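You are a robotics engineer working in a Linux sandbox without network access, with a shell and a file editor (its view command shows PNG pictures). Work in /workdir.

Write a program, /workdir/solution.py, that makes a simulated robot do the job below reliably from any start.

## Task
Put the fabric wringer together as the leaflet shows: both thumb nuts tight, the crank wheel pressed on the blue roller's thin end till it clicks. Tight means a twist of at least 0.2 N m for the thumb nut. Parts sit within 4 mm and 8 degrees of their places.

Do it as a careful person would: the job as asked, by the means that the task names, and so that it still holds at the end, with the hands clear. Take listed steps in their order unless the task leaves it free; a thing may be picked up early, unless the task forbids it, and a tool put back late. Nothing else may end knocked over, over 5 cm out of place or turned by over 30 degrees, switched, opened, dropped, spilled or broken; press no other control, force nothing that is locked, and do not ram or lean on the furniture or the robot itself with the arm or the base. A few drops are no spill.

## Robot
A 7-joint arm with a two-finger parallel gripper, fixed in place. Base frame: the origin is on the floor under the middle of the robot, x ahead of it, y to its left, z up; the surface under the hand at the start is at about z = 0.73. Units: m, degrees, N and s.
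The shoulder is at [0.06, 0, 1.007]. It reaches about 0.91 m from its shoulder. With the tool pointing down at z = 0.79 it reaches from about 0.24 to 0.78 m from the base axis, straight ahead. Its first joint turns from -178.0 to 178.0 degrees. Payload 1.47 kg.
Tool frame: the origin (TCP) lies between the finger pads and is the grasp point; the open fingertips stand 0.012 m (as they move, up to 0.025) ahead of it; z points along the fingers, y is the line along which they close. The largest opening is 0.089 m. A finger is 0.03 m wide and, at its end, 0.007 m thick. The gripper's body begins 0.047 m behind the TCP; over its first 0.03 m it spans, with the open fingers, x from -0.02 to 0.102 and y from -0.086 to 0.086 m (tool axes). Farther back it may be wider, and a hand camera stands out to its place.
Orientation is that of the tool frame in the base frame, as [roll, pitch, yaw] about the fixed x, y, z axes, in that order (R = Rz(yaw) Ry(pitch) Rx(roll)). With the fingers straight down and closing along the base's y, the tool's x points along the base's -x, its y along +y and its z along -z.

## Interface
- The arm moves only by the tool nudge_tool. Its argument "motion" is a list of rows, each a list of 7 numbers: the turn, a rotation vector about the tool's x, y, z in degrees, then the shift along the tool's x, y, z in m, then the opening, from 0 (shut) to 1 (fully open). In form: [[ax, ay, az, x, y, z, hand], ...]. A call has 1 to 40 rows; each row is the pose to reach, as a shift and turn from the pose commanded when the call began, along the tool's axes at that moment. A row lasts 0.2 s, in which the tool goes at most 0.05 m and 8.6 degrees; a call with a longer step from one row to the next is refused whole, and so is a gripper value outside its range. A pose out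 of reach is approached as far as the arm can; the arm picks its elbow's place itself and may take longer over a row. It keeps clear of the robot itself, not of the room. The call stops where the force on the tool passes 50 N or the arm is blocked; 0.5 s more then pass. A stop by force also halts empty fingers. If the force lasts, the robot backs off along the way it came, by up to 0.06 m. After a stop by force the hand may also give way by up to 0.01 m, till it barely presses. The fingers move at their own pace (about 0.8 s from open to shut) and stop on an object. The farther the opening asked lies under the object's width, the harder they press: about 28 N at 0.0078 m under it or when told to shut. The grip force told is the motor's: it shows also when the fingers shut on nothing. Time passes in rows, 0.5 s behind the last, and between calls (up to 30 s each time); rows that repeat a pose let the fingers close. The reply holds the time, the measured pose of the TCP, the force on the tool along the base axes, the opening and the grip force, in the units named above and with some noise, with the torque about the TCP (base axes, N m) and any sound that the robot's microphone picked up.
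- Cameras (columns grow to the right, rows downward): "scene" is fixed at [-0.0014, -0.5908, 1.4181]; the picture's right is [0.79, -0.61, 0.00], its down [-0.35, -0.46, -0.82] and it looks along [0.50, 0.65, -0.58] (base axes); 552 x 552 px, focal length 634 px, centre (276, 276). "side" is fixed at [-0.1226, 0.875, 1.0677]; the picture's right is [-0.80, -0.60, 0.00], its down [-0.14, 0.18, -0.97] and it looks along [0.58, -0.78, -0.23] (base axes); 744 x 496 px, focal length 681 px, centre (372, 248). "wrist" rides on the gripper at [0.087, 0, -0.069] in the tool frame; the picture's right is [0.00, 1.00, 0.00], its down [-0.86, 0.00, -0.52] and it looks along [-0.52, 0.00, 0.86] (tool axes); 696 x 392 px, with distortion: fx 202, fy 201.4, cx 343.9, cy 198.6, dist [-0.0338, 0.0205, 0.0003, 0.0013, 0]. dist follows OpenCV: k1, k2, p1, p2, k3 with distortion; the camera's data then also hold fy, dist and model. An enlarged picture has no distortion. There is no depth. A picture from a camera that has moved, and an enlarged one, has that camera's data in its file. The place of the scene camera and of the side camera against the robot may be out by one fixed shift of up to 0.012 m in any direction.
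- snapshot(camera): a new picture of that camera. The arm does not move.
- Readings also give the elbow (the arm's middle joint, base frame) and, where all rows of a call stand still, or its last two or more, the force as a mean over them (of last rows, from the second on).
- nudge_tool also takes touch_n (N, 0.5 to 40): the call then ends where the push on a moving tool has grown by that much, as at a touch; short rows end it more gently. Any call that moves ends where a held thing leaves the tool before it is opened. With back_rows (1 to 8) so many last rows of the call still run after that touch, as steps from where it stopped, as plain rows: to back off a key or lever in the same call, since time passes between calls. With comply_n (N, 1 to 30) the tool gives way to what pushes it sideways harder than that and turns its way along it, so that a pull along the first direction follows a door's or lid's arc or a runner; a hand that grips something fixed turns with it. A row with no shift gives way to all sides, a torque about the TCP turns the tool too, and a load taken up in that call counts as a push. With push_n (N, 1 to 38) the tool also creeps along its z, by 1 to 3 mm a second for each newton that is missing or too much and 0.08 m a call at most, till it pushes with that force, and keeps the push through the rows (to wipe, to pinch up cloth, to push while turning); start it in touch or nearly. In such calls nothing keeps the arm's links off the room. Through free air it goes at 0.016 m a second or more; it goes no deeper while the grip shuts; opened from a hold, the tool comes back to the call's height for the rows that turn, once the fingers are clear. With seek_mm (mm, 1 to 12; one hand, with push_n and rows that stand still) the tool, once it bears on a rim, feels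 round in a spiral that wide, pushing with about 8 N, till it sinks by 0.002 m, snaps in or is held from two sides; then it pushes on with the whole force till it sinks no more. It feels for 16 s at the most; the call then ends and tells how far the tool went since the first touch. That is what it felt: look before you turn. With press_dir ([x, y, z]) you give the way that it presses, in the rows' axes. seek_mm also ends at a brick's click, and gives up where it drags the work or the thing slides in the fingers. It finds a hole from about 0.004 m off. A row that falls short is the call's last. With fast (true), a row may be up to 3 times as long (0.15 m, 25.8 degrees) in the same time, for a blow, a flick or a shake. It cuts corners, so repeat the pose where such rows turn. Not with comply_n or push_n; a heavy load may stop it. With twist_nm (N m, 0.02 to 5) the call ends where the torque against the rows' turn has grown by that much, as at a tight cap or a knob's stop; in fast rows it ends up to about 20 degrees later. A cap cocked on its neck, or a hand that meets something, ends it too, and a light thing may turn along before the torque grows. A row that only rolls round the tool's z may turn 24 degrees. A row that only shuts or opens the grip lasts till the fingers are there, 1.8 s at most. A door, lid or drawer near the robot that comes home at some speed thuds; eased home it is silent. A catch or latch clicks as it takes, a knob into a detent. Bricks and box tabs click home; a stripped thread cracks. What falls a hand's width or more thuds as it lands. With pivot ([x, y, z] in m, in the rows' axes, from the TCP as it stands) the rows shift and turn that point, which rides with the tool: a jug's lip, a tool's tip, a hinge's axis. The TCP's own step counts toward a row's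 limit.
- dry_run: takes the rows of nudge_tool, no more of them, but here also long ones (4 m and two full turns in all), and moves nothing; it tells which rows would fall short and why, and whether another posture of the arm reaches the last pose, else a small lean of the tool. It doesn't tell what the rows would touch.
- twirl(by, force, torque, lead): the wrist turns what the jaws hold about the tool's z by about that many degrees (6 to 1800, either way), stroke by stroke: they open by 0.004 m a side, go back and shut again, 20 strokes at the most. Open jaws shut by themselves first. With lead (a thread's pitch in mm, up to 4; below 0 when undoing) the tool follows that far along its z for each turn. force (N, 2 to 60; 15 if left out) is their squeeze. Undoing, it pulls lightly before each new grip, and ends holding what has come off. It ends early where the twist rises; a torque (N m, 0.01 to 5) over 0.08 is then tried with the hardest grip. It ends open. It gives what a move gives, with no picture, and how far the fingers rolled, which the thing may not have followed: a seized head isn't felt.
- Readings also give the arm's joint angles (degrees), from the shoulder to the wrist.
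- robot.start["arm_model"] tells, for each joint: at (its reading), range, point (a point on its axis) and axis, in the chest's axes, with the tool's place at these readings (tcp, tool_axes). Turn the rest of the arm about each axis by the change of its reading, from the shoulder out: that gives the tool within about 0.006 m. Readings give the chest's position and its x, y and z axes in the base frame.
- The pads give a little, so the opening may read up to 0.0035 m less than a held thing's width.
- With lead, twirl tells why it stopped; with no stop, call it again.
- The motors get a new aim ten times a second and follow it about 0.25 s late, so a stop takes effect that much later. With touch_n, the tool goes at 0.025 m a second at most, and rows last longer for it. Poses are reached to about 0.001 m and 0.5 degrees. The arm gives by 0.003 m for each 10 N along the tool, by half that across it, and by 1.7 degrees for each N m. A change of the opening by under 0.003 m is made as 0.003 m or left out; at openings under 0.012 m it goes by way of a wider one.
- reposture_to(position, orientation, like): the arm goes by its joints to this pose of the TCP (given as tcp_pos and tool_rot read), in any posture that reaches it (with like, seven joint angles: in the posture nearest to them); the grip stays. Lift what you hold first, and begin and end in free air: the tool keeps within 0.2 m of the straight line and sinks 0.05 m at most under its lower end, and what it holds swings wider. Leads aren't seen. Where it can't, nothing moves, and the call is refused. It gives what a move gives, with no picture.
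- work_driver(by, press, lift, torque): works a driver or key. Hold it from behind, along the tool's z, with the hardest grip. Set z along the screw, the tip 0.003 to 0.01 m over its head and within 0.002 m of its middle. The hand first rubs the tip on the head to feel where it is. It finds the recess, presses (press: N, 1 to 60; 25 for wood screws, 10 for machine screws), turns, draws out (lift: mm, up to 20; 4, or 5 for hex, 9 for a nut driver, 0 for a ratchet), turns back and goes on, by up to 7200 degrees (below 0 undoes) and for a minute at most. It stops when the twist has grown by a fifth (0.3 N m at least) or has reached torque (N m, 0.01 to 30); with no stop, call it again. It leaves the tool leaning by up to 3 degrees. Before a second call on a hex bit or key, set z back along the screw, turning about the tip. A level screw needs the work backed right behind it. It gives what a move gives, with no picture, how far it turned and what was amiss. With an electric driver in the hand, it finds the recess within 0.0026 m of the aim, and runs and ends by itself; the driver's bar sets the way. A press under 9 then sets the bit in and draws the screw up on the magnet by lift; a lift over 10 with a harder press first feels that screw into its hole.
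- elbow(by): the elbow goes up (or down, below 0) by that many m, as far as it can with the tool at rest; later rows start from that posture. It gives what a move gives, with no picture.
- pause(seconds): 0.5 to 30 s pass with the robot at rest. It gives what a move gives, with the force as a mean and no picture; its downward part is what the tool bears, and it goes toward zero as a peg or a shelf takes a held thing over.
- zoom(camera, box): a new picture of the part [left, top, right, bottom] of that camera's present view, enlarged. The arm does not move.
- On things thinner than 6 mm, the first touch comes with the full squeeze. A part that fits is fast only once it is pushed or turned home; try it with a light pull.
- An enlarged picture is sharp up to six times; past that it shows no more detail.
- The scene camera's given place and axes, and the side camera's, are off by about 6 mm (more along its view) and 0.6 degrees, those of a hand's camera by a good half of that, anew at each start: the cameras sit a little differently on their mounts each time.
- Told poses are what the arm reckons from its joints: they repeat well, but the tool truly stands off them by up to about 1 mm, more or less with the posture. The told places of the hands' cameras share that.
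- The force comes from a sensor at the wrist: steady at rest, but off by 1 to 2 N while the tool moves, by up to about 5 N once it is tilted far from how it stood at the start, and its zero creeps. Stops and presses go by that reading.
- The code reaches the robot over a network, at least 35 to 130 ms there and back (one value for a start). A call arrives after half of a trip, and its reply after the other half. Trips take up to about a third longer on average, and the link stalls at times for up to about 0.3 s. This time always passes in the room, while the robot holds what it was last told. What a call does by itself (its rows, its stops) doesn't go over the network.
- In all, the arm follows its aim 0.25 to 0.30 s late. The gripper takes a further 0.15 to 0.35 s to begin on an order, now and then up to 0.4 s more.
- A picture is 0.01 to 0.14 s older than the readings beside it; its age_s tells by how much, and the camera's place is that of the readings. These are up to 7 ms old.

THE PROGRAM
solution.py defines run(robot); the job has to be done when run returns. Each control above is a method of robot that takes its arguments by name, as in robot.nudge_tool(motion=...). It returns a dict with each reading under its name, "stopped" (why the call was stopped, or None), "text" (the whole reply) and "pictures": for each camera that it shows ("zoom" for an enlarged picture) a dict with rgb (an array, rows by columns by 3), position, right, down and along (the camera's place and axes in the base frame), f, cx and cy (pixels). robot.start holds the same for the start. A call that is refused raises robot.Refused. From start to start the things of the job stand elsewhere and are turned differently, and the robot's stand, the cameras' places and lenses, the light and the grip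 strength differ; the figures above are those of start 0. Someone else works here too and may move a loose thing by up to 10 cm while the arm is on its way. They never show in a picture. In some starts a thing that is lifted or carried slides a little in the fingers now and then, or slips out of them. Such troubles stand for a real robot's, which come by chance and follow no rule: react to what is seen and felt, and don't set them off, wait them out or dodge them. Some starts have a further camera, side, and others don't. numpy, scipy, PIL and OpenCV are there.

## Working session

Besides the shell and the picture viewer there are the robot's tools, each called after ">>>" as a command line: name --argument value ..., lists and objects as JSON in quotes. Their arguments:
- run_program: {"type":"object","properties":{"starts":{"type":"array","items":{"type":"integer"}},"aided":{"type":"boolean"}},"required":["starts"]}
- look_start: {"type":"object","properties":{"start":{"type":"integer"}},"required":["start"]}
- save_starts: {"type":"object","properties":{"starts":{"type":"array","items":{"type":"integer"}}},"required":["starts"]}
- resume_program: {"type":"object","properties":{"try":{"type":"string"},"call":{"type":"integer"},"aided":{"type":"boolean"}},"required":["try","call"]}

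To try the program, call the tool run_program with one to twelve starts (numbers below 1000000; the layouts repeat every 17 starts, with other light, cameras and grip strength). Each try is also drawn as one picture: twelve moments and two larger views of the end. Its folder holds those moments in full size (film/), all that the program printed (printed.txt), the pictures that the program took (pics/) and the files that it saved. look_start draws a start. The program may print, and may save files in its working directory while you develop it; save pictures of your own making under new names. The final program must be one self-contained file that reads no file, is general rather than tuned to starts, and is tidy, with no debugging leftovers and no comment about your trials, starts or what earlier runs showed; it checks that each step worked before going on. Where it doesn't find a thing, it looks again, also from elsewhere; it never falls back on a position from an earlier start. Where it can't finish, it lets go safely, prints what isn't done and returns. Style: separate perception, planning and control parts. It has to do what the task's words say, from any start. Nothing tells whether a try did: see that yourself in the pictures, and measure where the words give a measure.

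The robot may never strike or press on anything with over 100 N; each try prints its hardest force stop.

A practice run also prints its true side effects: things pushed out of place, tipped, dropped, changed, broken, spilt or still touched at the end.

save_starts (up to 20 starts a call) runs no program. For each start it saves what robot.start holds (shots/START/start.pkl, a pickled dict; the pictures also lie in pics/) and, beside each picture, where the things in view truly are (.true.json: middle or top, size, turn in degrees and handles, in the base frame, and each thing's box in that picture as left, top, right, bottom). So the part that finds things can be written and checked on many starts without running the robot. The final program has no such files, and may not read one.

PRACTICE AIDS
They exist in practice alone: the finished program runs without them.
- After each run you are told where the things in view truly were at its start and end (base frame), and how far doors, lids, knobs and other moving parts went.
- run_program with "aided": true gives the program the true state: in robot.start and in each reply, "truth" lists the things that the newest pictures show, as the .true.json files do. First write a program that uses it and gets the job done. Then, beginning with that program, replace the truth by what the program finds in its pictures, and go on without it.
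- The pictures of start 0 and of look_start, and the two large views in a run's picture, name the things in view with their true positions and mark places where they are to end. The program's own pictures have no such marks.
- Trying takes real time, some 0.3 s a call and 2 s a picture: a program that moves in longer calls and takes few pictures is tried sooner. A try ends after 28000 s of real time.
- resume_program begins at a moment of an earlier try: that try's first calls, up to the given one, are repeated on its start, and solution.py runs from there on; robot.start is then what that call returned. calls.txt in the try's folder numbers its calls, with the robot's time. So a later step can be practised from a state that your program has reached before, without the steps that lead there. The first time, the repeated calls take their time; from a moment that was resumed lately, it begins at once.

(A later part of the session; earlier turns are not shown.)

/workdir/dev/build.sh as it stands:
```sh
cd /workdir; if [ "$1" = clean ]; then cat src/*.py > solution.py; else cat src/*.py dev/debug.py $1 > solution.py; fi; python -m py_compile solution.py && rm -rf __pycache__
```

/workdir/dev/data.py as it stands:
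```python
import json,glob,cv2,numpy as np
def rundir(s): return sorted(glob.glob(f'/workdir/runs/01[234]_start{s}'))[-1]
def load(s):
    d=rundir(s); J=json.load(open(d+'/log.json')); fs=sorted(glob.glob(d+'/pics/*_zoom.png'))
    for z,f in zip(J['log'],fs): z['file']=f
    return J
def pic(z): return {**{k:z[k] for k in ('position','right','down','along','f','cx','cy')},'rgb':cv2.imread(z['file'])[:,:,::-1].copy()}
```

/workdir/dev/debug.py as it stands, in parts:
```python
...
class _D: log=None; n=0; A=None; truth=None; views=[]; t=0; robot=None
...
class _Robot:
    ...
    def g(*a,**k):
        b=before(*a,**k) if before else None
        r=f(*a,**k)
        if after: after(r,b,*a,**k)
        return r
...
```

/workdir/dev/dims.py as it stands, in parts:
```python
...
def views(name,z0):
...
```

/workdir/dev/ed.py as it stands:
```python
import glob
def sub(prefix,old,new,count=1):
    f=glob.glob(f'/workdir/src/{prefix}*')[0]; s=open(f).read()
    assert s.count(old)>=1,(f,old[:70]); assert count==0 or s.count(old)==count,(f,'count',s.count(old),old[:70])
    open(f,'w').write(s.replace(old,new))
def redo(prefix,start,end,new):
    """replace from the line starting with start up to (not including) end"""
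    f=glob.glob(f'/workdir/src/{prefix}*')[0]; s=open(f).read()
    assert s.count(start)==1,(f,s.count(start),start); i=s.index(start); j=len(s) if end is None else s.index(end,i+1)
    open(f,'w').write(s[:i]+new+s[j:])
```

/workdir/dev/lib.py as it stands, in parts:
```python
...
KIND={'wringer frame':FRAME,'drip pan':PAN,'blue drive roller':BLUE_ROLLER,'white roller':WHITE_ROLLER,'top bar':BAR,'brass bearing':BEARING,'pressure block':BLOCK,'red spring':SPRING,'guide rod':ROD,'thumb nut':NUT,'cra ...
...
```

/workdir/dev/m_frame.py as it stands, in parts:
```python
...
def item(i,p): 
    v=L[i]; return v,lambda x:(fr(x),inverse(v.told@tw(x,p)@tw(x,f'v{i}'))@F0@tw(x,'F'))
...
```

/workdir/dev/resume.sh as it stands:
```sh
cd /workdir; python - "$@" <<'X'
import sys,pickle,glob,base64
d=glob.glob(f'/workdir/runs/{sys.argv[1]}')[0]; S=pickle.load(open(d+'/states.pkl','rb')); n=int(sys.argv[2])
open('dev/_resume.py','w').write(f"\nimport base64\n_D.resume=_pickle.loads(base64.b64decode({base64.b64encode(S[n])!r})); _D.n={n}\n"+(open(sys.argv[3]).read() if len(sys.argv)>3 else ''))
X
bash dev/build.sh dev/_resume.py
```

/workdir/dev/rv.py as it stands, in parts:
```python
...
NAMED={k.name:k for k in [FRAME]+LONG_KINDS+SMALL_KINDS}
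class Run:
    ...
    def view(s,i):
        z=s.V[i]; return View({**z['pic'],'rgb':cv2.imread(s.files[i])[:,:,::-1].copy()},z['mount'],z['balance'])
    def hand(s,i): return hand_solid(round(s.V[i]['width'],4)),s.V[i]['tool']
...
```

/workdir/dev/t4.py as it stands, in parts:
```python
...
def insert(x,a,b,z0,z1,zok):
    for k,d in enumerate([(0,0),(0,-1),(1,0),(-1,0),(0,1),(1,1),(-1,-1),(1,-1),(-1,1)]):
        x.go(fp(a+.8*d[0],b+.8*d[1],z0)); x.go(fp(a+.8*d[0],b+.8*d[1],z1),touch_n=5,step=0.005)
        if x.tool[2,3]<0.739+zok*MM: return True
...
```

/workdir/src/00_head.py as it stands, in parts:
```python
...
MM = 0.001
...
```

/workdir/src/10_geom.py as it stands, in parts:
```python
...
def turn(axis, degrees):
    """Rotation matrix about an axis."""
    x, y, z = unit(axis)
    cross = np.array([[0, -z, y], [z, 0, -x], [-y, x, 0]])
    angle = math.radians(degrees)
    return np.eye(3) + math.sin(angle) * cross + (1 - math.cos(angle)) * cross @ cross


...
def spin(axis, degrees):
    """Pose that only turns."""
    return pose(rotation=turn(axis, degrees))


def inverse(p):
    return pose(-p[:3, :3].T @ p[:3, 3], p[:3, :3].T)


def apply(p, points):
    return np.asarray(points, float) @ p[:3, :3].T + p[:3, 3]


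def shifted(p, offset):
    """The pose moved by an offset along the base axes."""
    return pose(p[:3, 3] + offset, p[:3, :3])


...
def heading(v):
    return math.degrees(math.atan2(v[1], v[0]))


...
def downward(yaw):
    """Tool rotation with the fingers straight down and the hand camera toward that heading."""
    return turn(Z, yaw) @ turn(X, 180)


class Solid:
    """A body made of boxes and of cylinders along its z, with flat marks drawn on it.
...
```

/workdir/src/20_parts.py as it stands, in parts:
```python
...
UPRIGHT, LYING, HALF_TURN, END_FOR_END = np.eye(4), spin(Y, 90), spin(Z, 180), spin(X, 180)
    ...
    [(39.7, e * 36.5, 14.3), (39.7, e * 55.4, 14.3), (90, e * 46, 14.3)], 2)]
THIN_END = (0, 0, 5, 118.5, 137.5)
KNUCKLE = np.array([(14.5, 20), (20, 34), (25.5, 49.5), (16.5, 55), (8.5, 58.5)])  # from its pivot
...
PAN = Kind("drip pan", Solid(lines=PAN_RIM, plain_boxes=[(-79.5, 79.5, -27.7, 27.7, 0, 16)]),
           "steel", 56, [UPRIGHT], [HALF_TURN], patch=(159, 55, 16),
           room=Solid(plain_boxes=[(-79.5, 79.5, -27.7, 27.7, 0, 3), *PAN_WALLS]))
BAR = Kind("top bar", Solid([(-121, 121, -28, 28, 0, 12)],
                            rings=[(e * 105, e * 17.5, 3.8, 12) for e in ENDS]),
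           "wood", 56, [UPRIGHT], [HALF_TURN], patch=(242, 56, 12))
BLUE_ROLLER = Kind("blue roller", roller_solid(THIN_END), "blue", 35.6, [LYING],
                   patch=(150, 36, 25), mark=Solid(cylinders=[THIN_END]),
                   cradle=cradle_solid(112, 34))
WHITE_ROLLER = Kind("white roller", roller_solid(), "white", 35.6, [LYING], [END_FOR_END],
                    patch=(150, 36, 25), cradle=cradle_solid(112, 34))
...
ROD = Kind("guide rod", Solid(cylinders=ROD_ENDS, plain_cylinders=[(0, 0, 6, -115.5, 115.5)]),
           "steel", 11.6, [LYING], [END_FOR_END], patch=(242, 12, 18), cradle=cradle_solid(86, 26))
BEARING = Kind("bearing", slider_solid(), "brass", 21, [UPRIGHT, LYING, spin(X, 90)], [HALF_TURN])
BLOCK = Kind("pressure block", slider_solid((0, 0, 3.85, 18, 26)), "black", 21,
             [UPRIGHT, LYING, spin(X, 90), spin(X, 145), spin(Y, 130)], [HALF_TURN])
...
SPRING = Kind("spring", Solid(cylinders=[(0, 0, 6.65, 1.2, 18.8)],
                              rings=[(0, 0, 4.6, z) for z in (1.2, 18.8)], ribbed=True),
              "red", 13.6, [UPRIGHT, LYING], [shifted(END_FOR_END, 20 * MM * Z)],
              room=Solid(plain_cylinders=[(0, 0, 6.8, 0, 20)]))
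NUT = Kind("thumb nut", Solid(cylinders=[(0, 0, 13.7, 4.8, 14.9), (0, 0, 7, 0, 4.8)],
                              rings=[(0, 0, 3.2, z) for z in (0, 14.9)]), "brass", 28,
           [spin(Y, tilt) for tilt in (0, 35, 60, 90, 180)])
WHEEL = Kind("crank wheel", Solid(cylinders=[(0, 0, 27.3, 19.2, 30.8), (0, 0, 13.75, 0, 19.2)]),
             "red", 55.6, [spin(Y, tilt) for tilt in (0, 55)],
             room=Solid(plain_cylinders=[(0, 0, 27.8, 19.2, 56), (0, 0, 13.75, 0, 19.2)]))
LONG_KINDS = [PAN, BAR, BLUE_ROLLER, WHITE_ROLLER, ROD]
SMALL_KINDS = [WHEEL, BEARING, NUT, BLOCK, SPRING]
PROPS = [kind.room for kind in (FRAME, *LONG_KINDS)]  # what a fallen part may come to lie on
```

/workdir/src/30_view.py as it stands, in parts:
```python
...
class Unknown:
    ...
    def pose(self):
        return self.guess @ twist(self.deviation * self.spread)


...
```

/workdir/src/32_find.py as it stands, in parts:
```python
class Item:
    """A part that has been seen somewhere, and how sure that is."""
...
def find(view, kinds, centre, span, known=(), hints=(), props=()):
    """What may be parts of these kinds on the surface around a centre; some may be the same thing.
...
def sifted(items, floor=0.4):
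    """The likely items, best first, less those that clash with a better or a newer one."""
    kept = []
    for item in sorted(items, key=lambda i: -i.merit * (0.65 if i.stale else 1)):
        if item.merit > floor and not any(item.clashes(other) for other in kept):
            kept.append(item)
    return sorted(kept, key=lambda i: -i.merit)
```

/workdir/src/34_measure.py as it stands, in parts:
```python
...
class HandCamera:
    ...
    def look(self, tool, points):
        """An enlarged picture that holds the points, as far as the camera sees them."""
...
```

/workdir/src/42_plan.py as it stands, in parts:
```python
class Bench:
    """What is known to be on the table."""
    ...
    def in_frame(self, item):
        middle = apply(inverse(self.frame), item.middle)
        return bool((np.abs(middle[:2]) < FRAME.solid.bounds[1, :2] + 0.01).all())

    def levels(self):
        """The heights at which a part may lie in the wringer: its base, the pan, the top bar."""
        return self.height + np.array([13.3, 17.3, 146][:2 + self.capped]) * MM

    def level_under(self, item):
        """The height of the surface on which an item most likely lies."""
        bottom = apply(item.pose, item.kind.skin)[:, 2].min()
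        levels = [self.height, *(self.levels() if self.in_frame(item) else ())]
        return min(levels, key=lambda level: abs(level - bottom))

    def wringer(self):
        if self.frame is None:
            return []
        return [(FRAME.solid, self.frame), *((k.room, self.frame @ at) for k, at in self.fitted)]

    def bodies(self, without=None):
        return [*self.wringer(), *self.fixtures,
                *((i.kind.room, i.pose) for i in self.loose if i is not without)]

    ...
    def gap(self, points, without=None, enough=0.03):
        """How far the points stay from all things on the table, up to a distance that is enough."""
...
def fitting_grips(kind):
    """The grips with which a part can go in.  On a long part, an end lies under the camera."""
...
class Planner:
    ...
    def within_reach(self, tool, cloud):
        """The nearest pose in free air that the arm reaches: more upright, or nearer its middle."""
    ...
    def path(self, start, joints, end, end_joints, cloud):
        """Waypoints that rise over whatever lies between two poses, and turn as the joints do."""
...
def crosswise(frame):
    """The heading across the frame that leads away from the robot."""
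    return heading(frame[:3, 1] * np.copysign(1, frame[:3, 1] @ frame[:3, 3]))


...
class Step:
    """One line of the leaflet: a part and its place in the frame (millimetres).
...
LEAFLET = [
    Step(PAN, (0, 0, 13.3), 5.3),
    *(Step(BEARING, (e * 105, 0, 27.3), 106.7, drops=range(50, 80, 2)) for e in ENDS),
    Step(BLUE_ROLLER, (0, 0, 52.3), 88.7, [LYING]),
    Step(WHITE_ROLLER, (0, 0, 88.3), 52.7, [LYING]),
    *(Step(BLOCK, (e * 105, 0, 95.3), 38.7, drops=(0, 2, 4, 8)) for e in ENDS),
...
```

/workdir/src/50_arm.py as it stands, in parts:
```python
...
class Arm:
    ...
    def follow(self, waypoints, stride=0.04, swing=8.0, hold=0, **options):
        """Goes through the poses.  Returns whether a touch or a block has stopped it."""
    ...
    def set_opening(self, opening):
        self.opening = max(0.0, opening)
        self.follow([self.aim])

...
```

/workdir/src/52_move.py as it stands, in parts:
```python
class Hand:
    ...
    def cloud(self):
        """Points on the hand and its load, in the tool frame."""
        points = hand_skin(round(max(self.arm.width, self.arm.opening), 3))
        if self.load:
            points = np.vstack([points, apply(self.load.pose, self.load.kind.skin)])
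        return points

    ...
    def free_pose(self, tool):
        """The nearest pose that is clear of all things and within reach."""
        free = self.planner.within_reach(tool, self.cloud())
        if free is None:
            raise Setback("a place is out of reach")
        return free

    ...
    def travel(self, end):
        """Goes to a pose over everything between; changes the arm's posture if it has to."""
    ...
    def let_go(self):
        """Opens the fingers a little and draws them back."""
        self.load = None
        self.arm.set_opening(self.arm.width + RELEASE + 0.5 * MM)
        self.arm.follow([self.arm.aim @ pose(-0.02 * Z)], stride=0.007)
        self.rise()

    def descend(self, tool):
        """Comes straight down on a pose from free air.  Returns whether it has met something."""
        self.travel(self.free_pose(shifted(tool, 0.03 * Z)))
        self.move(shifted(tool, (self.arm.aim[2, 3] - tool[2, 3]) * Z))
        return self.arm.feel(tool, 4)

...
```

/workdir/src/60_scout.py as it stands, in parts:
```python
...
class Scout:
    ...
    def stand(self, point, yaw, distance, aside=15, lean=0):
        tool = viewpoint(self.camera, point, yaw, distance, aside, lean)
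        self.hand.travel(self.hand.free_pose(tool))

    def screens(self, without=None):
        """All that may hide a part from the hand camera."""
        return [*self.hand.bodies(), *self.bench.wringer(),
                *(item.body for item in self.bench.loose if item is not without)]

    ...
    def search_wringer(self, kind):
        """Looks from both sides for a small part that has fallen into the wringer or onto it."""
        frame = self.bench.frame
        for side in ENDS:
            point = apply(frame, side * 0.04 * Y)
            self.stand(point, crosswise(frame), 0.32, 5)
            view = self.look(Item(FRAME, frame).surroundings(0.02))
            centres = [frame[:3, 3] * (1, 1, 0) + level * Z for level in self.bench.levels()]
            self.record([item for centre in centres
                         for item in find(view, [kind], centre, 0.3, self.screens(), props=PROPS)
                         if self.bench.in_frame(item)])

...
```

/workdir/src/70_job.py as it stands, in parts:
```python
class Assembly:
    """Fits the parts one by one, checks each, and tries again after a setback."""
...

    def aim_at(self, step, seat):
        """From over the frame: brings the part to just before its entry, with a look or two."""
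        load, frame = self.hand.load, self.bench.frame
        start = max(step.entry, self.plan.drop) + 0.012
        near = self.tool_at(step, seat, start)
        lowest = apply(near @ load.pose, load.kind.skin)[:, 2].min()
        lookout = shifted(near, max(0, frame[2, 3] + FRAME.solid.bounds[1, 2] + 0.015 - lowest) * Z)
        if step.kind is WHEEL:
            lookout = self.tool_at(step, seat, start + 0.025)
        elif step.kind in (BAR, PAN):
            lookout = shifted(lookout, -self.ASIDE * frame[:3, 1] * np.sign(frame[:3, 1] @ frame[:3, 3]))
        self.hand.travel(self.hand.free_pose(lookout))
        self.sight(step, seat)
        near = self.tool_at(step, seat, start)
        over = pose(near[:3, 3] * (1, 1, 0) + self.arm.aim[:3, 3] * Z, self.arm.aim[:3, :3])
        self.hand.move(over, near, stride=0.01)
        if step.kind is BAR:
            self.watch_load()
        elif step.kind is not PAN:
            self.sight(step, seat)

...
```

View /workdir/runs/039_start84/film.png

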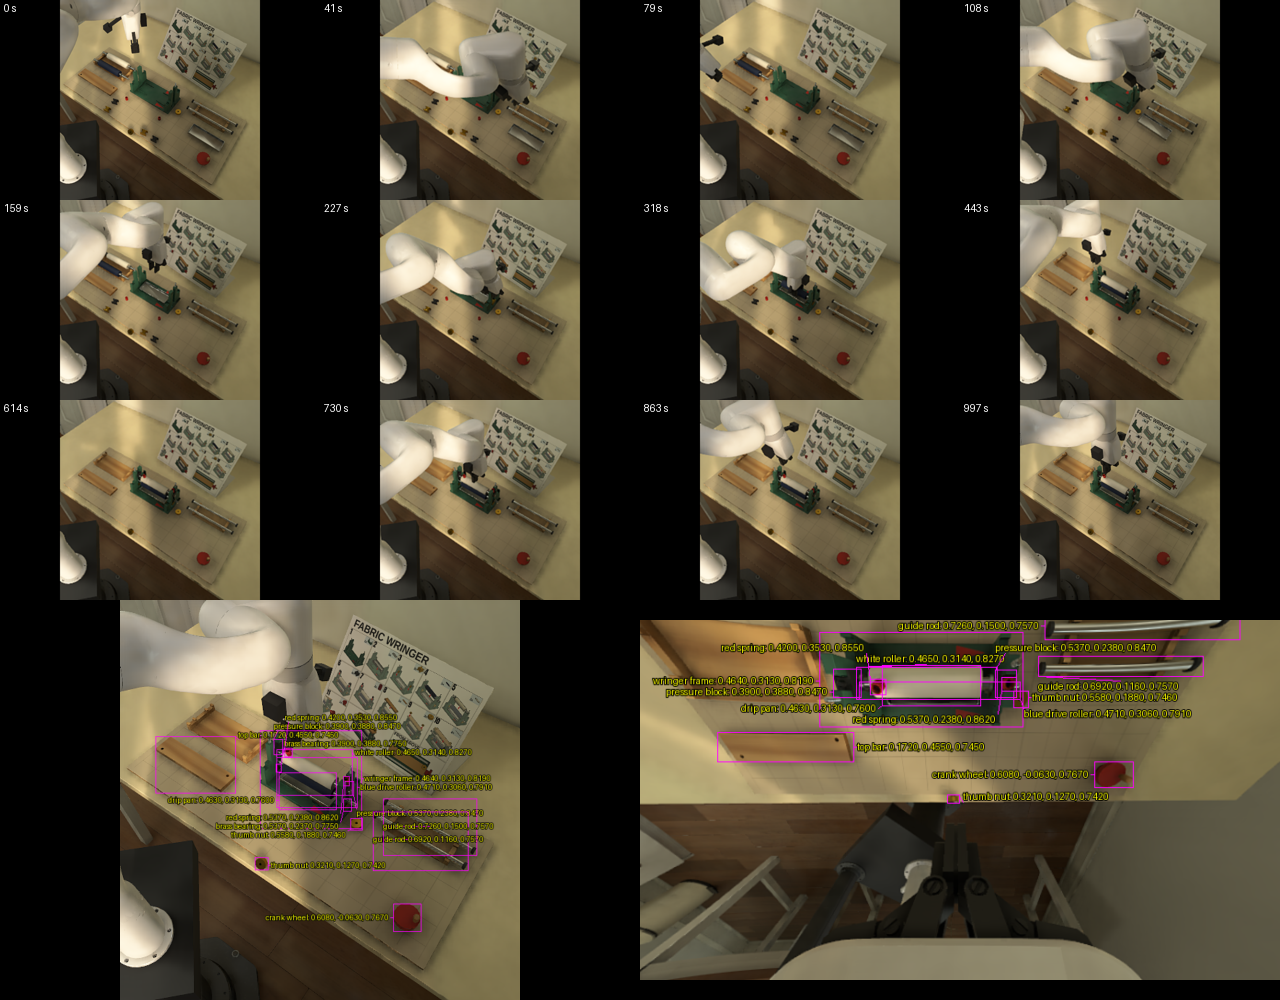

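```bash
cd /workdir; cat dev/slips.py | head -30; python - <<'X'
import glob,re
n=0;runs=0
for f in sorted(glob.glob('runs/03[0-59]_*/log.txt')):
    L=open(f).read().split('\n'); runs+=1
    for i,l in enumerate(L):
        if 'SETBACK the part left' in l:
            n+=1
            k=[x for x in L[:i] if ' pick ' in x][-1].split('pick ')[1].split(' cost')[0]
            nxt=[x for x in L[i+1:] if 'confirm '+k in x or 'in wringer' in x or 'fitted '+k in x][:1]
            print(f.split('/')[1][4:],k,L[i-1].split('stopped')[-1][:12],'|',re.sub(r'\s+',' ',nxt[0])[8:110] if nxt else '')
print(n,runs)
X
```

```text
exec(open('/workdir/dev/lib.py').read())
import re,os
for d in sorted(glob.glob('/workdir/runs/0[2-9]*')):
    if not os.path.exists(d+'/states.pkl'): continue
    S=pickle.load(open(d+'/states.pkl','rb')); lines=open(d+'/log.txt').read().split('\n'); last=None
    for k,l in enumerate(lines):
        if ' pick ' in l: last=l
        if 'left the tool' in l and last:
            n=int(l.split()[0]); m=min([q for q in S if q>=n],default=None)
            if m is None: continue
            s=pickle.loads(S[m]); p=apply(inverse(s['bench']['frame']),s['aim'][:3,3])*1e3
            print(os.path.basename(d),n,last.split('pick')[1].split('cost')[0],re.search(r'row \d+',l).group(),p.round(),int(l.split()[1][:-1])-int(last.split()[1][:-1]))
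start16 bearing  in row 5: t |  confirm bearing pic24 [ 1.2 -1.5 0.1][ 0. -1. -0.2] up 1.0 z 0.0 true[-1.2 -0.4 -1.3] tilt0
start7 drip pan  in row 13:  | confirm drip pan pic22 [ -2.3 5.4 -11.5][0. 0. 0.] up 1.0 z -11.6 true[ 266.7 -252. 27.3] tilt5
start7 top bar  in row 4: t |  confirm top bar pic95 [ 0.4 -0.9 -0.5][0. 0. 0.1] up 1.0 z 0.0 true[ 0.2 -0.4 -0.2] tilt0
start7 top bar 405 590s STE |  confirm top bar pic95 [ 0.4 -0.9 -0.5][0. 0. 0.1] up 1.0 z 0.0 true[ 0.2 -0.4 -0.2] tilt0
start7 top bar  in row 15:  |  confirm top bar pic99 [-0.6 8.5 3.6][-5.3 3.2 -4.3] up 0.99 z 5.1 true[2.8 1.6 8.7] tilt7
start7 top bar 423 619s STE |  confirm top bar pic99 [-0.6 8.5 3.6][-5.3 3.2 -4.3] up 0.99 z 5.1 true[2.8 1.6 8.7] tilt7
start9 bearing  in row 4: t | confirm bearing pic17 [ 0.5 0.2 -0.1][-0.1 0.3 0.5] up 1.0 z 0.0 true[ 0.7 0.5 -0.3] tilt0
start20 bearing  in row 4: t | 
start27 thumb nut  in row 11:  |  confirm thumb nut pic71 [2. 1. 0.8][0.6 0.6 0. ] up 1.0 z 0.0 true[-0.7 0.7 -0.7] tilt0
start27 crank wheel  in row 16:  | s confirm crank wheel pic100 [-0.1 -0.1 0.8][0.4 0. 0. ] up 0.59 z 11.0 true[-7.4 -4. 6.7] tilt53
start30 drip pan  in row 4: t | onfirm drip pan pic13 [-1.2 -0.5 2. ][0. 0. 0.4] up 1.0 z 0.0 true[-1.2 0.3 -0.5] tilt0
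start30 bearing  in row 5: t | confirm bearing pic21 [0.6 0.2 0.2][ 1. 0.3 -0.6] up 1.0 z 0.0 true[-0.6 -0.3 -0.5] tilt0
start30 pressure block  in row 5: t |  confirm pressure block pic56 [ 0.1 -11.4 20.4][-144.8 -0.4 1.2] up 1.0 z 0.0 true[-0.1 -0.5 -0.5] til
start30 crank wheel  in row 15:  | 
start42 spring  in row 7: t |  fitted spring 0.0 None pic64:0.00/0.00 pic65:0.00/0.00 pic66:0.00/0.00 true[ 0.4 -102.1 -114.5] tilt0
start47 top bar  in row 9: t |  confirm top bar pic66 [1.1 0.4 0.1][0. 0. 0.1] up 1.0 z 0.0 true[ 0.9 0.2 -0.1] tilt0
start49 bearing  in row 4: t | confirm bearing pic17 [-0.3 1. -0.6][-0.1 0.9 0.1] up 1.0 z 0.0 true[ 1. 0.7 -0.1] tilt0
start49 top bar  in row 4: t |  confirm top bar pic86 [-0.2 -0.4 -0.2][0. 0. 0.] up 1.0 z 0.0 true[ 0.5 0.3 -0.1] tilt0
start70 crank wheel  in row 21:  | s confirm crank wheel pic117 [-0.1 1.1 -0. ][ 1.4 -1.3 -0. ] up 0.59 z 11.2 true[-6.3 7.6 6.5] tilt53
start75 thumb nut  in row 4: t |  confirm thumb nut pic88 [0.1 0. 0.1][ 0.4 0.5 -0. ] up 1.0 z 0.0 true[-0.2 -0.3 -0.8] tilt0
start76 bearing  in row 9: t |  confirm bearing pic26 [ 0.1 -0.2 0.2][-0.8 0.4 3.1] up 1.0 z 0.0 true[ 0.3 -0.8 -0.4] tilt0
start84 drip pan  in row 7: t | confirm drip pan pic17 [ 0.1 -2.5 -0.3][-2.5 -4. 0.5] up 1.0 z -1.9 true[-0.4 -1.4 1.4] tilt0
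start84 spring  in row 14:  |  fitted spring 0.0 None pic69:0.00/0.00 pic70:0.00/0.00 pic71:0.00/0.00 true[ 30.1 -36.1 -7.6] tilt19
23 32
```

```bash
cd /workdir; python - <<'X'
import sys; sys.path.insert(0,'/workdir/dev')
from ed import *
redo('42','    def levels(self):','    def level_under','''    def levels(self):
        """The heights at which a part may lie in the wringer: on the frame or on what is in it."""
        tops = [apply(at, kind.skin)[:, 2].max() for kind, at in self.fitted if kind in LONG_KINDS]
        return self.height + np.array([*LEDGES, max(tops, default=LEDGES[0])])

    def bears(self, item):
        """Whether an item seems to lie in the wringer or on it, rather than float above it."""
        return self.in_frame(item) and self.gap(apply(item.pose, item.kind.skin), item) < 4 * MM

''')
sub('20','THIN_END = ','''ARROW_PATCHES = Solid(plain_boxes=[(x, x + 17, e * 46 - half, e * 46 + half, 13, 14.3)
                                   for e in ENDS for x, half in ((39, 10), (56, 7), (73, 4))])
LEDGES = np.array([13.3, 17.3, 64.5, 134]) * MM  # the base, the pan's floor, the cheeks' steps
THIN_END = ''')
sub('60','''        return [*self.hand.bodies(), *self.bench.wringer(),
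                *(item.body''','''        return [*self.hand.bodies(), *self.bench.wringer(), (ARROW_PATCHES, self.bench.frame),
                *(item.body''')
sub('60','                         if self.bench.in_frame(item)])','                         if self.bench.bears(item)])')
sub('70','''        self.hand.travel(self.hand.free_pose(lookout))
''','''        else:
            self.go_round(seat, near)
        self.hand.travel(self.hand.free_pose(lookout))
''')
sub('70','''    def aim_at(self, step, seat):''','''    def go_round(self, seat, tool):
        """Carries a small part low over the mat till it is abreast of its seat, in its last turn."""
        load, frame = self.hand.load, self.bench.frame
        x, y, _ = apply(inverse(frame) @ self.arm.tool, load.middle)
        held = Item(load.kind, self.arm.tool @ load.pose)
        if load.kind in SMALL_KINDS and not self.bench.in_frame(held) and x / seat[0, 3] < 0.8:
            abreast = apply(frame, (seat[0, 3], math.copysign(self.ASIDE, y), 0.03))
            stop = self.planner.within_reach(shifted(tool, abreast - apply(tool, load.middle)),
                                             self.hand.cloud())
            if stop is not None:
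                self.hand.travel(stop)

    def aim_at(self, step, seat):''')
X
cat > /tmp/v.py <<'X'
exec(open('/workdir/dev/rv.py').read())
R=Run('039_start84')
for i,z in enumerate(R.V):
    if z['by']=='search_wringer' and i<125:
        B=Bench(z['height']); B.frame=z['frame']; B.fitted=[(NAMED[n],p) for n,p in z['fitted']]; v=R.view(i); t=time.time()
        sc=[R.hand(i),*B.wringer(),(ARROW_PATCHES,B.frame)]
        f=sifted([it for l in B.levels() for it in find(v,[SPRING],B.frame[:3,3]*(1,1,0)+l*Z,.3,sc,props=PROPS) if B.bears(it)],.3)
        print(i,round(time.time()-t,1),[(round(g.merit,2),(apply(inverse(B.frame),g.middle)*1e3).round(),round(g.pose[2,2],2)) for g in f])
X
OMP_NUM_THREADS=1 python /tmp/v.py
```

```text
92 0.2 [(0.74, array([-58.,  -5., 117.]), np.float64(1.0)), (0.48, array([-89., -44.,  24.]), np.float64(-0.0))]
93 0.2 [(0.5, array([-57.,  -6., 116.]), np.float64(1.0))]
106 0.2 [(0.76, array([-59.,  -6., 117.]), np.float64(1.0)), (0.43, array([-88., -46.,  20.]), np.float64(-0.0))]
107 0.3 [(0.49, array([-58.,  -5., 116.]), np.float64(1.0))]
120 0.2 [(0.73, array([-58.,  -5., 117.]), np.float64(1.0)), (0.52, array([-89., -44.,  25.]), np.float64(-0.0))]
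121 0.2 [(0.51, array([-58.,  -6., 116.]), np.float64(1.0))]
```

```bash
cd /workdir; python - <<'X'
import sys; sys.path.insert(0,'/workdir/dev')
from ed import *
sub('70','''        else:
            self.go_round(seat, near)''','''        elif step.kind in SMALL_KINDS:
            self.go_round(seat, near)''')
sub('70','if load.kind in SMALL_KINDS and not self.bench.in_frame(held) and x / seat[0, 3] < 0.8:','if not self.bench.in_frame(held) and x / seat[0, 3] < 0.8:')
X
grep "STEP spring" runs/039_start84/log.txt | head -5; bash dev/resume.sh 039_start84 362; sed -n '360,364p' runs/039_start84/calls.txt | cut -c1-100
```

```text
279 458s STEP spring 1
307 494s STEP spring 1
322 516s STEP spring 2
362 578s STEP spring 3
405 638s STEP spring 4
360 577.4 s nudge_tool
361 578.4 s nudge_tool
362 578.5 s zoom
363 579.0 s dry_run
364 580.8 s nudge_tool
```

>>> resume_program --try "039_start84" --call 362 --aided true

```text
start 84: the program ran to its end; ended at 1511 s after 376 calls; force stops 0; side effects: none; picture: runs/040_start84/film.png
truly, at the start (base frame, m): wringer frame middle [0.464, 0.313, 0.819], turned -46.0 degrees; drip pan middle [0.652, 0.035, 0.747], turned -46.0 degrees; blue drive roller middle [0.251, 0.517, 0.764], turned -136.0 degrees; white roller middle [0.295, 0.575, 0.764], turned -136.0 degrees; top bar middle [0.172, 0.455, 0.745], turned -46.0 degrees; brass bearing middle [0.219, 0.264, 0.748], turned 54.0 degrees; pressure block middle [0.421, 0.066, 0.752], turned -129.0 degrees; red spring middle [0.318, 0.312, 0.749], turned -164.0 degrees; guide rod middle [0.692, 0.116, 0.757], turned 44.0 degrees; brass bearing middle [0.379, 0.108, 0.748], turned 56.0 degrees; pressure block middle [0.26, 0.304,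 0.752], turned 61.0 degrees; red spring middle [0.462, 0.168, 0.749], turned 22.0 degrees; guide rod middle [0.726, 0.15, 0.757], turned 44.0 degrees; thumb nut middle [0.558, 0.188, 0.746], turned -149.0 degrees; thumb nut middle [0.321, 0.127, 0.742], turned 90.0 degrees; crank wheel middle [0.608, -0.063, 0.767], turned -46.0 degrees
truly, at the end (base frame, m): wringer frame middle [0.464, 0.313, 0.819], turned -46.0 degrees; drip pan middle [0.463, 0.313, 0.76], turned 134.0 degrees; blue drive roller middle [0.47, 0.307, 0.791], turned -136.0 degrees; white roller middle [0.464, 0.315, 0.827], turned 44.0 degrees; top bar middle [0.464, 0.313, 0.879], turned 134.0 degrees; brass bearing middle [0.39, 0.388, 0.775], turned 134.0 degrees; pressure block middle [0.537, 0.238, 0.847], turned -46.0 degrees; red spring middle [0.536, 0.238, 0.862], turned 156.0 degrees; guide rod middle [0.497, 0.344, 0.809], turned 45.0 degrees; brass bearing middle [0.538, 0.238, 0.775], turned 134.0 degrees; pressure block middle [0.391, 0.388, 0.847], turned 134.0 degrees; red spring middle [0.39, 0.388, 0.862], turned 88.0 degrees; guide rod middle [0.431, 0.281, 0.809], turned 44.0 degrees; thumb nut middle [0.378, 0.376, 0.892], turned -41.0 degrees; thumb nut middle [0.55, 0.25, 0.892], turned -58.0 degrees; crank wheel middle [0.567, 0.207, 0.791], turned -136.0 degrees
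thumb nut: the part left the fingers
crank wheel: the part left the fingers
The wringer is assembled.
real 1088 cpu 131
```

```bash
cd /workdir; ls runs/039_start80; cat > dev/final.py <<'X'
exec(open('/workdir/dev/lib.py').read())
NOM={PAN:[(0,0,21.3)],BEARING:[(105,0,36.3),(-105,0,36.3)],BLUE_ROLLER:[(9.5,0,52.3)],WHITE_ROLLER:[(0,0,88.3)],BLOCK:[(105,0,108.3),(-105,0,108.3)],SPRING:[(105,0,123.3),(-105,0,123.3)],BAR:[(0,0,140)],NUT:[(105,17.5,153.5),(-105,-17.5,153.5)],ROD:[(0,45.5,70.5),(0,-45.5,70.5)],WHEEL:[(148.5,0,52.3)]}
for d in sorted(sum((glob.glob(f'/workdir/runs/{a}') for a in sys.argv[1:]),[])):
    if 'is assembled' not in open(d+'/printed.txt').read(): continue
    V=pickle.load(open(d+'/views.pkl','rb')); last={}
    T=V[-1]['truth']; fr=[t for t in T if t['name']=='wringer frame'][0]
    F=pose(np.array(fr['centre'])-.080*Z,V[-1]['frame'][:3,:3]); out=[]
    for t in T:
        k=KIND.get(t['name'])
        if k in NOM:
            p=apply(inverse(F),t['centre'])*1e3; e=min((p-n for n in NOM[k]),key=np.linalg.norm)
            if np.linalg.norm(e)>1.9 or (t['tilt'] or 0)%90>4 and (t['tilt'] or 0)%90<86: out.append(f"{k.name[:6]}{e.round(1)}t{t['tilt']}")
    print(d.split('/')[-1],len(T),*out)
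X
OMP_NUM_THREADS=1 python dev/final.py '03[2-9]*' '040*'
```

```text
calls.txt
film
film.png
log.txt
pics
printed.txt
solution.py
states.pkl
views.pkl
032_start12 16 white [-2.2  0.6 -0.3]t90 bearin[-0.5 -1.9 -0.3]t0 guide [ 2.3 -0.4 -0.5]t90 thumb [ 0.   2.1 -0.5]t0 thumb [-0.  -2.1 -0.5]t0 crank [-0.7  4.7 -0.3]t90
033_start21 16 white [-1.4  1.4 -0.3]t90
033_start25 16
033_start27 16 white [-2.1  0.7 -0.3]t90 crank [-0.7 -2.3 -0.3]t90
033_start28 16 spring[-1.   1.7 -0.3]t0
033_start32 16
035_start35 16 spring[-1.1 -1.9 -0.3]t2 crank [-0.7 -2.4 -0.3]t90
035_start37 16 white [-1.4  1.4 -0.3]t90
035_start38 16 white [-2.1  0.7 -0.3]t90
035_start42 16
035_start44 16 pressu[-0.3 -2.  -0.3]t1
035_start47 16
035_start49 16
039_start70 16 crank [ 1.5  1.5 -0.3]t90
039_start71 16
039_start75 16
039_start76 16 crank [-0.3 -1.9 -0.3]t90
039_start80 16 white [-2.9  1.2 -0.3]t90
039_start82 16 white [-2.1  0.7 -0.3]t90
040_start84 16 white [-1.4  1.4 -0.3]t90
```

```bash
cd /workdir; cat > /tmp/v.py <<'X'
exec(open('/workdir/dev/lib.py').read())
for d in sorted(glob.glob('/workdir/runs/03[359]*')):
    if 'is assembled' not in open(d+'/printed.txt').read(): continue
    V=pickle.load(open(d+'/views.pkl','rb')); seq={}
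    for z in V:
        T=z['truth'] or []; g={t['name']:np.array(t['centre']) for t in T}
        if z['frame'] is not None and 'wringer frame' in g and 'white roller' in g and 'blue drive roller' in g and len(z['fitted'])>=5:
            R=z['frame'][:3,:3]; key=(len(z['fitted']))
            seq.setdefault(key,[]).append([(g['white roller']-g['wringer frame'])@R[:,0]*1e3,(g['blue drive roller']-g['wringer frame'])@R[:,0]*1e3-9.5])
    print(d.split('/')[-1],*[f'{k}:{np.array(seq[k][0]).round(1)}' for k in (5,9,12,14) if k in seq],'end',np.array(seq[max(seq)][-1]).round(1))
X
OMP_NUM_THREADS=1 python /tmp/v.py; grep -A30 "STEP crank" runs/039_start82/log.txt | grep -v "load\|frame" | cut -c1-200
```

```text
033_start21 5:[-0.7 -0.3] 9:[-0.7 -0.3] 12:[-0.  -0.3] 14:[-0.  -0.3] end [-1.4 -1. ]
033_start25 5:[0.8 1.9] 9:[0.8 1.9] 12:[0.  1.1] 14:[0.  1.1] end [-1.4 -0.3]
033_start27 5:[-0.7  0.4] 9:[-0.7  0.4] 12:[-1.4  0.4] 14:[-1.4  0.4] end [-2.1 -1. ]
033_start28 5:[-0.  -0.5] 9:[-0.  -0.5] 12:[ 0.  -0.5] 14:[ 0.  -0.5] end [ 0.  -0.5]
033_start32 5:[ 0.  -0.3] 9:[ 0.  -0.3] 12:[ 0.  -0.3] 14:[ 0.  -0.3] end [ 0. -1.]
035_start35 5:[ 0.7 -0.3] 9:[ 0.7 -0.3] 12:[0.7 0.4] 14:[0.7 0.4] end [-0.7 -1. ]
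035_start37 5:[-0.7  0.4] 9:[-0.7  0.4] 12:[-0.   0.4] 14:[-0.   0.4] end [-1.4 -1. ]
035_start38 5:[-1.4 -1. ] 9:[-1.4 -1. ] 12:[-0.7 -1. ] 14:[-0.7 -1. ] end [-2.1 -1. ]
035_start42 5:[ 0.8 -0.3] 9:[ 0.8 -0.3] 12:[ 0.8 -0.3] 14:[ 0.8 -0.3] end [ 0.1 -0.3]
035_start44 5:[-0.7  0.4] 9:[0.  1.1] 12:[0.  1.1] 14:[0.  1.1] end [ 0.  -0.3]
035_start47 5:[0.7 0.4] 9:[0.7 0.4] 12:[-0.   0.4] 14:[-0.   0.4] end [-0.  -0.3]
035_start49 5:[0.  0.4] 9:[0.  0.4] 12:[0.  0.4] 14:[0.  0.4] end [-0.7 -1. ]
039_start70 5:[1.  0.5] 9:[1.  0.5] 12:[1.  0.5] 14:[1.  0.5] end [1.  0.5]
039_start71 5:[-0.  -0.3] 9:[-0.  -0.3] 12:[-0.   0.4] 14:[-0.   0.4] end [-0.7 -1. ]
039_start75 5:[0.  0.4] 9:[0.  0.4] 12:[ 0.  -0.3] 14:[ 0.  -0.3] end [0.7 0.4]
039_start76 5:[0.1 0.5] 9:[0.1 0.5] 12:[-0.6  0.4] 14:[0.1 1.1] end [-1.4 -1. ]
039_start80 5:[-1.5  1.1] 9:[-1.5  1.1] 12:[-1.5  0.5] 14:[-1.5  0.5] end [-2.9 -0.3]
039_start82 5:[-0.7  1.1] 9:[-0.7  1.1] 12:[-0.7  1.1] 14:[-0.7  1.1] end [-2.1 -0.3]
573 1199s STEP crank wheel 1
579 1208s   locate ('crank wheel', 0.88)
579 1208s  confirm crank wheel pic121 [ 1.1 -1.2  0.9][-0.1  0.5  0. ] up 1.0 z 0.0 true[ 0.3  1.3 12.6] tilt0
579 1208s  pick crank wheel cost 1.4 tilt 45 45 drop 0 open 72 [ 25.  45.   2.  81. -42.  81. -46.]
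583 1214s   feel False from [-0.3 -0.9 -0.7] at [ 365.7 -154.7   30.3] off [-0.4 -0.7 -1. ] F [ 0.  -0.1 -0.1] T [ 3.  0. -2.] w 0.072
594 1229s   feel True from [ 0.1 -0.9 -0.3] at [168.4   0.4  60.1] off [ 9.6 -0.7 -0.9] F [0.8 0.3 0.3] T [-5.  7.  8.] w 0.0552
595 1237s   ! nudge_tool stopped in row 4: it sank and bears again, or is held from two sides; the commanded pose is now the measured one heard: snap
595 1237s   push 7 0.004  in row 4: it sank and bears again, or is held from two sides; the commanded pose is now the measured one at [149.6  -0.7  56. ] F [ 3.3 -4.  -0. ] T [ 4. -2. -2.] turn [-0.2 
595 1237s   ease True 9.0 [-0.3 -1.4 -4.8]
602 1247s  fitted crank wheel 0.71 None pic125:0.71/0.40 true[ 8.8 -8.7 -1. ] tilt90
```

```bash
cd /workdir; python - <<'X'
import sys; sys.path.insert(0,'/workdir/dev')
from ed import *
sub('42','    Step(WHITE_ROLLER, (0, 0, 88.3), 52.7, [LYING]),','    Step(WHITE_ROLLER, (1, 0, 88.3), 52.7, [LYING]),  # pressing the wheel on nudges it back')
X
cat > dev/x_nut.py <<'X'
def _fit(s,st):
    for step in [q for q in LEAFLET if q.kind is NUT]:
        nut=s.bench.frame@step.seats[0]; g=fitting_grips(NUT)[0]
        T=pose(nut[:3,3],turn(Z,crosswise(s.bench.frame)+180))@pose(g.pose[:3,3],downward(0)); T=pose(T[:3,3],downward(crosswise(s.bench.frame)))
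        s.arm.opening=.04; s.hand.descend(T); s.arm.set_opening(0)
        s.arm.follow([s.arm.aim],hold=3); t0=s.arm.torque[2]
        for a in (2,2,2,2,2,2):
            s.arm.follow([s.arm.aim@spin(Z,a)],hold=4); print('turn',a,'torque',round(s.arm.torque[2]-t0,3),'yaw',round(heading(s.arm.tool[:3,0]),1))
        s.arm.follow([s.arm.aim@spin(Z,-3)],hold=2)
        s.hand.let_go()
        s.scout.stand(nut[:3,3],crosswise(s.bench.frame),.3); s.scout.look([nut[:3,3]]); print([(t['centre'],t['yaw']) for t in _D.truth if 'nut' in t['name']])
    raise SystemExit
Assembly.fit=_fit
_r2=run
def run(robot):
    try: _r2(robot)
    except SystemExit: print('enough')
X
n=$(grep "STEP crank" runs/039_start71/log.txt | head -1 | cut -d' ' -f1); echo $n; grep twirl runs/039_start71/log.txt | cut -c1-200; bash dev/resume.sh 039_start71 $n dev/x_nut.py
```

```text
490
361 602s   twirl (1070.0, False) [105.3  17.4 175.7]
363 666s   twirl (900.0, False) [104.4  16.6 174.9]
365 702s   ! twirl the twist at the wrist rose to the torque asked for
365 702s   twirl (211.0, True) [105.   17.3 171.9]
423 860s   twirl (1070.0, False) [-104.9  -17.7  172.7]
425 925s   twirl (900.0, False) [-105.   -17.4  174.4]
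427 960s   ! twirl the twist at the wrist rose to the torque asked for
427 960s   twirl (205.0, True) [-104.7  -16.8  172.1]
```

>>> resume_program --try "039_start71" --call 490 --aided true

```text
start 71: the program ran to its end; ended at 1170 s after 39 calls; force stops 0; side effects: none; picture: runs/041_start71/film.png
truly, at the start (base frame, m): wringer frame middle [0.437, 0.465, 0.819], turned -45.0 degrees; drip pan middle [0.628, 0.189, 0.747], turned -45.0 degrees; blue drive roller middle [0.221, 0.667, 0.764], turned -135.0 degrees; white roller middle [0.265, 0.725, 0.764], turned -135.0 degrees; top bar middle [0.144, 0.603, 0.745], turned -45.0 degrees; brass bearing middle [0.322, 0.276, 0.748], turned 129.0 degrees; pressure block middle [0.39, 0.204, 0.752], turned 25.0 degrees; red spring middle [0.243, 0.424, 0.749], turned -4.0 degrees; guide rod middle [0.667, 0.271, 0.757], turned 45.0 degrees; brass bearing middle [0.277, 0.338, 0.748], turned 147.0 degrees; pressure block middle [0.32, 0.364, 0.752], turned -51.0 degrees; red spring middle [0.442, 0.315, 0.749], turned -128.0 degrees; guide rod middle [0.701, 0.305, 0.757], turned 45.0 degrees; thumb nut middle [0.535, 0.325, 0.746], turned -50.0 degrees; thumb nut middle [0.521, 0.162, 0.746], turned -45.0 degrees; crank wheel middle [0.585, 0.091, 0.767], turned -45.0 degrees
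truly, at the end (base frame, m): wringer frame middle [0.437, 0.465, 0.819], turned -45.0 degrees; drip pan middle [0.436, 0.465, 0.76], turned 135.0 degrees; blue drive roller middle [0.444, 0.458, 0.791], turned -135.0 degrees; white roller middle [0.438, 0.466, 0.827], turned -135.0 degrees; top bar middle [0.437, 0.466, 0.879], turned -45.0 degrees; brass bearing middle [0.362, 0.54, 0.775], turned 135.0 degrees; pressure block middle [0.363, 0.54, 0.847], turned -45.0 degrees; red spring middle [0.511, 0.39, 0.862], turned -28.0 degrees; guide rod middle [0.469, 0.497, 0.809], turned 45.0 degrees; brass bearing middle [0.511, 0.391, 0.775], turned 135.0 degrees; pressure block middle [0.511, 0.391, 0.847], turned -45.0 degrees; red spring middle [0.362, 0.539, 0.862], turned -90.0 degrees; guide rod middle [0.405, 0.433, 0.809], turned 45.0 degrees; thumb nut middle [0.35, 0.527, 0.892], turned 33.0 degrees; thumb nut middle [0.523, 0.403, 0.892], turned -53.0 degrees; crank wheel middle [0.586, 0.091, 0.767], turned -45.0 degrees
turn 2 torque 0.2 yaw 43.5
turn 2 torque 0.24 yaw 41.2
turn 2 torque 0.24 yaw 39.3
turn 2 torque 0.25 yaw 37.2
turn 2 torque 0.2 yaw 35.4
turn 2 torque 0.13 yaw 33.3
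[([0.35, 0.527, 0.892], 34.0), ([0.523, 0.403, 0.892], -53.0)]
turn 2 torque -0.08 yaw 43.1
turn 2 torque 0.03 yaw 40.8
turn 2 torque 0.07 yaw 39.0
turn 2 torque -0.07 yaw 36.9
turn 2 torque -0.03 yaw 35.1
turn 2 torque -0.13 yaw 32.8
[([0.35, 0.527, 0.892], 33.0), ([0.523, 0.403, 0.892], -53.0)]
real 86 cpu 2
enough
```

```bash
cd /workdir; grep -c "nudges it back" src/42_plan.py; awk 'length>100 {print FILENAME":"FNR": "$0}' src/*.py | sed 's/^src.//; s/_[a-z]*.py//' 
```

```text
1
20:27:                   (*cheek, s * 26.6, s * 38.4, 64.5, 75.6), (*cheek, s * 52.4, s * 56.8, 64.5, 75.5),
20:138: ROD_ENDS = [(0, 0, r, e * a, e * b) for e in ENDS for r, a, b in ((6, 95, 115.5), (8.7, 115.5, 121))]
34:43:         improve(guess.kind, depths(guess, view), (3, 3, 3, 4, 4, 8) if small else (5, 5, 4, 0, 0, 3))
34:54:     if angle_between(down, flat) > (9 if item.kind in SMALL_KINDS else 2) or np.abs(flat).sum() > 1.5:
40:45:             error = np.c_[(targets - tools)[:, :3, 3], 0.3 * Rotation.from_matrix(turns).as_rotvec()]
40:48:             columns = np.concatenate([np.cross(axes, tools[:, None, :3, 3] - points), 0.3 * axes], 2)
42:30:         items = [i for i in sifted(self.loose + found) if self.near < i.middle @ self.outward < self.far]
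42:107:                 near = ((local > solid.bounds[0] - enough) & (local < solid.bounds[1] + enough)).all(1)
42:119:                    for stance in between([self.frame, goal], 0.02, 10)[1:] for solid, where in others)
42:147:         self.pose = pose(np.array(centre) * MM - axes @ (side * MM, 0, fingertip(width) - depth * MM), axes)
42:154:         return [Grip(kind.across, centre, e * closing, down, *choice) for e in ENDS for choice in choices]
42:200:         free = np.all([(centre + offsets @ plane) @ d + 15 * abs(plane[0] @ d) < (skin @ d).max() - gap
42:204:         costs = np.where(free & (bite > 0.08), 0.3 / (bite + 0.01) + np.abs(offsets[:, 0]) / 30, np.inf)
42:267:                   for points, extra in ((fingers, 0), (body, 3 * MM)) for rise in (0, 0.02, 0.05, 0.1))
42:275:         return any((solid.cast(apply(inverse(where), eye), rays @ where[:3, :3])[0] < 1 - 0.01 / lengths).any()
42:350:         depths = {0.0, self.bench.sunk(item), *np.array([1.5, 7, 13]) * MM * self.bench.in_frame(item)}
42:384:                 astray = min(np.hypot(*(item.middle + way - s[:3, 3])[:2]) for s in self.bench.spots)
42:416:             stance = other.bench.frame = self.bench.frame @ pose(-WHEEL_ROOM * X, turn(Z, way * angle))
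42:447:         for option in [tool, *righted, *(shifted(tool, by * inward) for by in np.arange(1, 20) * 0.015)]:
50:46:             rows.append([*turned.tolist(), *step[:3, 3].tolist(), min(1, self.opening / FULL_OPENING)])
50:56:         self.aim = pose(expected[:3, 3] + shift, turn(lean, np.linalg.norm(lean)) @ expected[:3, :3])
52:50:         options = [pose(above + radius * outward, tool[:3, :3]) for radius in (0.42, 0.5, 0.34, 0.58)]
52:113:         """Grips a heavy thing, takes some of its weight and slides it to another pose of the tool."""
60:81:         """Sets the fingertips down in the frame's middle; returns how high over its base they stop."""
60:83:         touch = pose(apply(frame, (BASE_PLATE[5] * MM + fingertip(0.02)) * Z), downward(crosswise(frame)))
60:143:             doubts = sum(item.kind is other.kind and np.hypot(*(item.middle - other.middle)[:2]) < 0.02
60:162:         sought = [k for k in LONG_KINDS if k in kinds] + [k for k in SMALL_KINDS if self.bench.wanted(k)]
60:202:             tool = self.planner.cleared(shifted(outlook, outlook[:3, :3] @ offset * (1, 1, 0)), cloud)
60:203:             share = Sighting.of(self.camera.at(tool), *item.body, screens=self.bench.wringer()).share
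60:210:         """Measures a loose part from an outlook and from beside it; forgets it if it isn't there."""
60:225:             if other is not item and views[-1].shows(views[-1].project(other.surroundings(0))).all():
60:226:                 again = refine(other, views[-1:], (2, 2, 0.5, 0, 0, 4), 3 * MM, [self.screens(other)])
60:242:             share = Sighting.of(self.camera.at(tool), *item.body, screens=self.bench.wringer()).share
60:243:             options.append((abs(wrap(yaw - here)) / 300 + inward / 10 - aside / 200 - 2 * share, tool))
70:89:         self.hand.travel(self.hand.free_pose(shifted(goal @ inverse(self.hand.load.pose), 0.04 * Z)))
70:160:         """Carries a small part low over the mat till it is abreast of its seat, in its last turn."""
70:181:             lookout = shifted(lookout, -self.ASIDE * frame[:3, 1] * np.sign(frame[:3, 1] @ frame[:3, 3]))
70:195:         """Chooses the way into its place for the part in the fingers, and aims.  Returns the seat."""
70:256:             nut = pose(apply(self.bench.frame @ seat, left * Z), turn(Z, heading(self.arm.aim[:3, 0])))
70:280:         """Looks whether the part sits in its place; if it is caught on the way, it counts as loose."""
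70:320:         """Fits and checks a part.  One that has fallen into the frame may be in its place already."""
```

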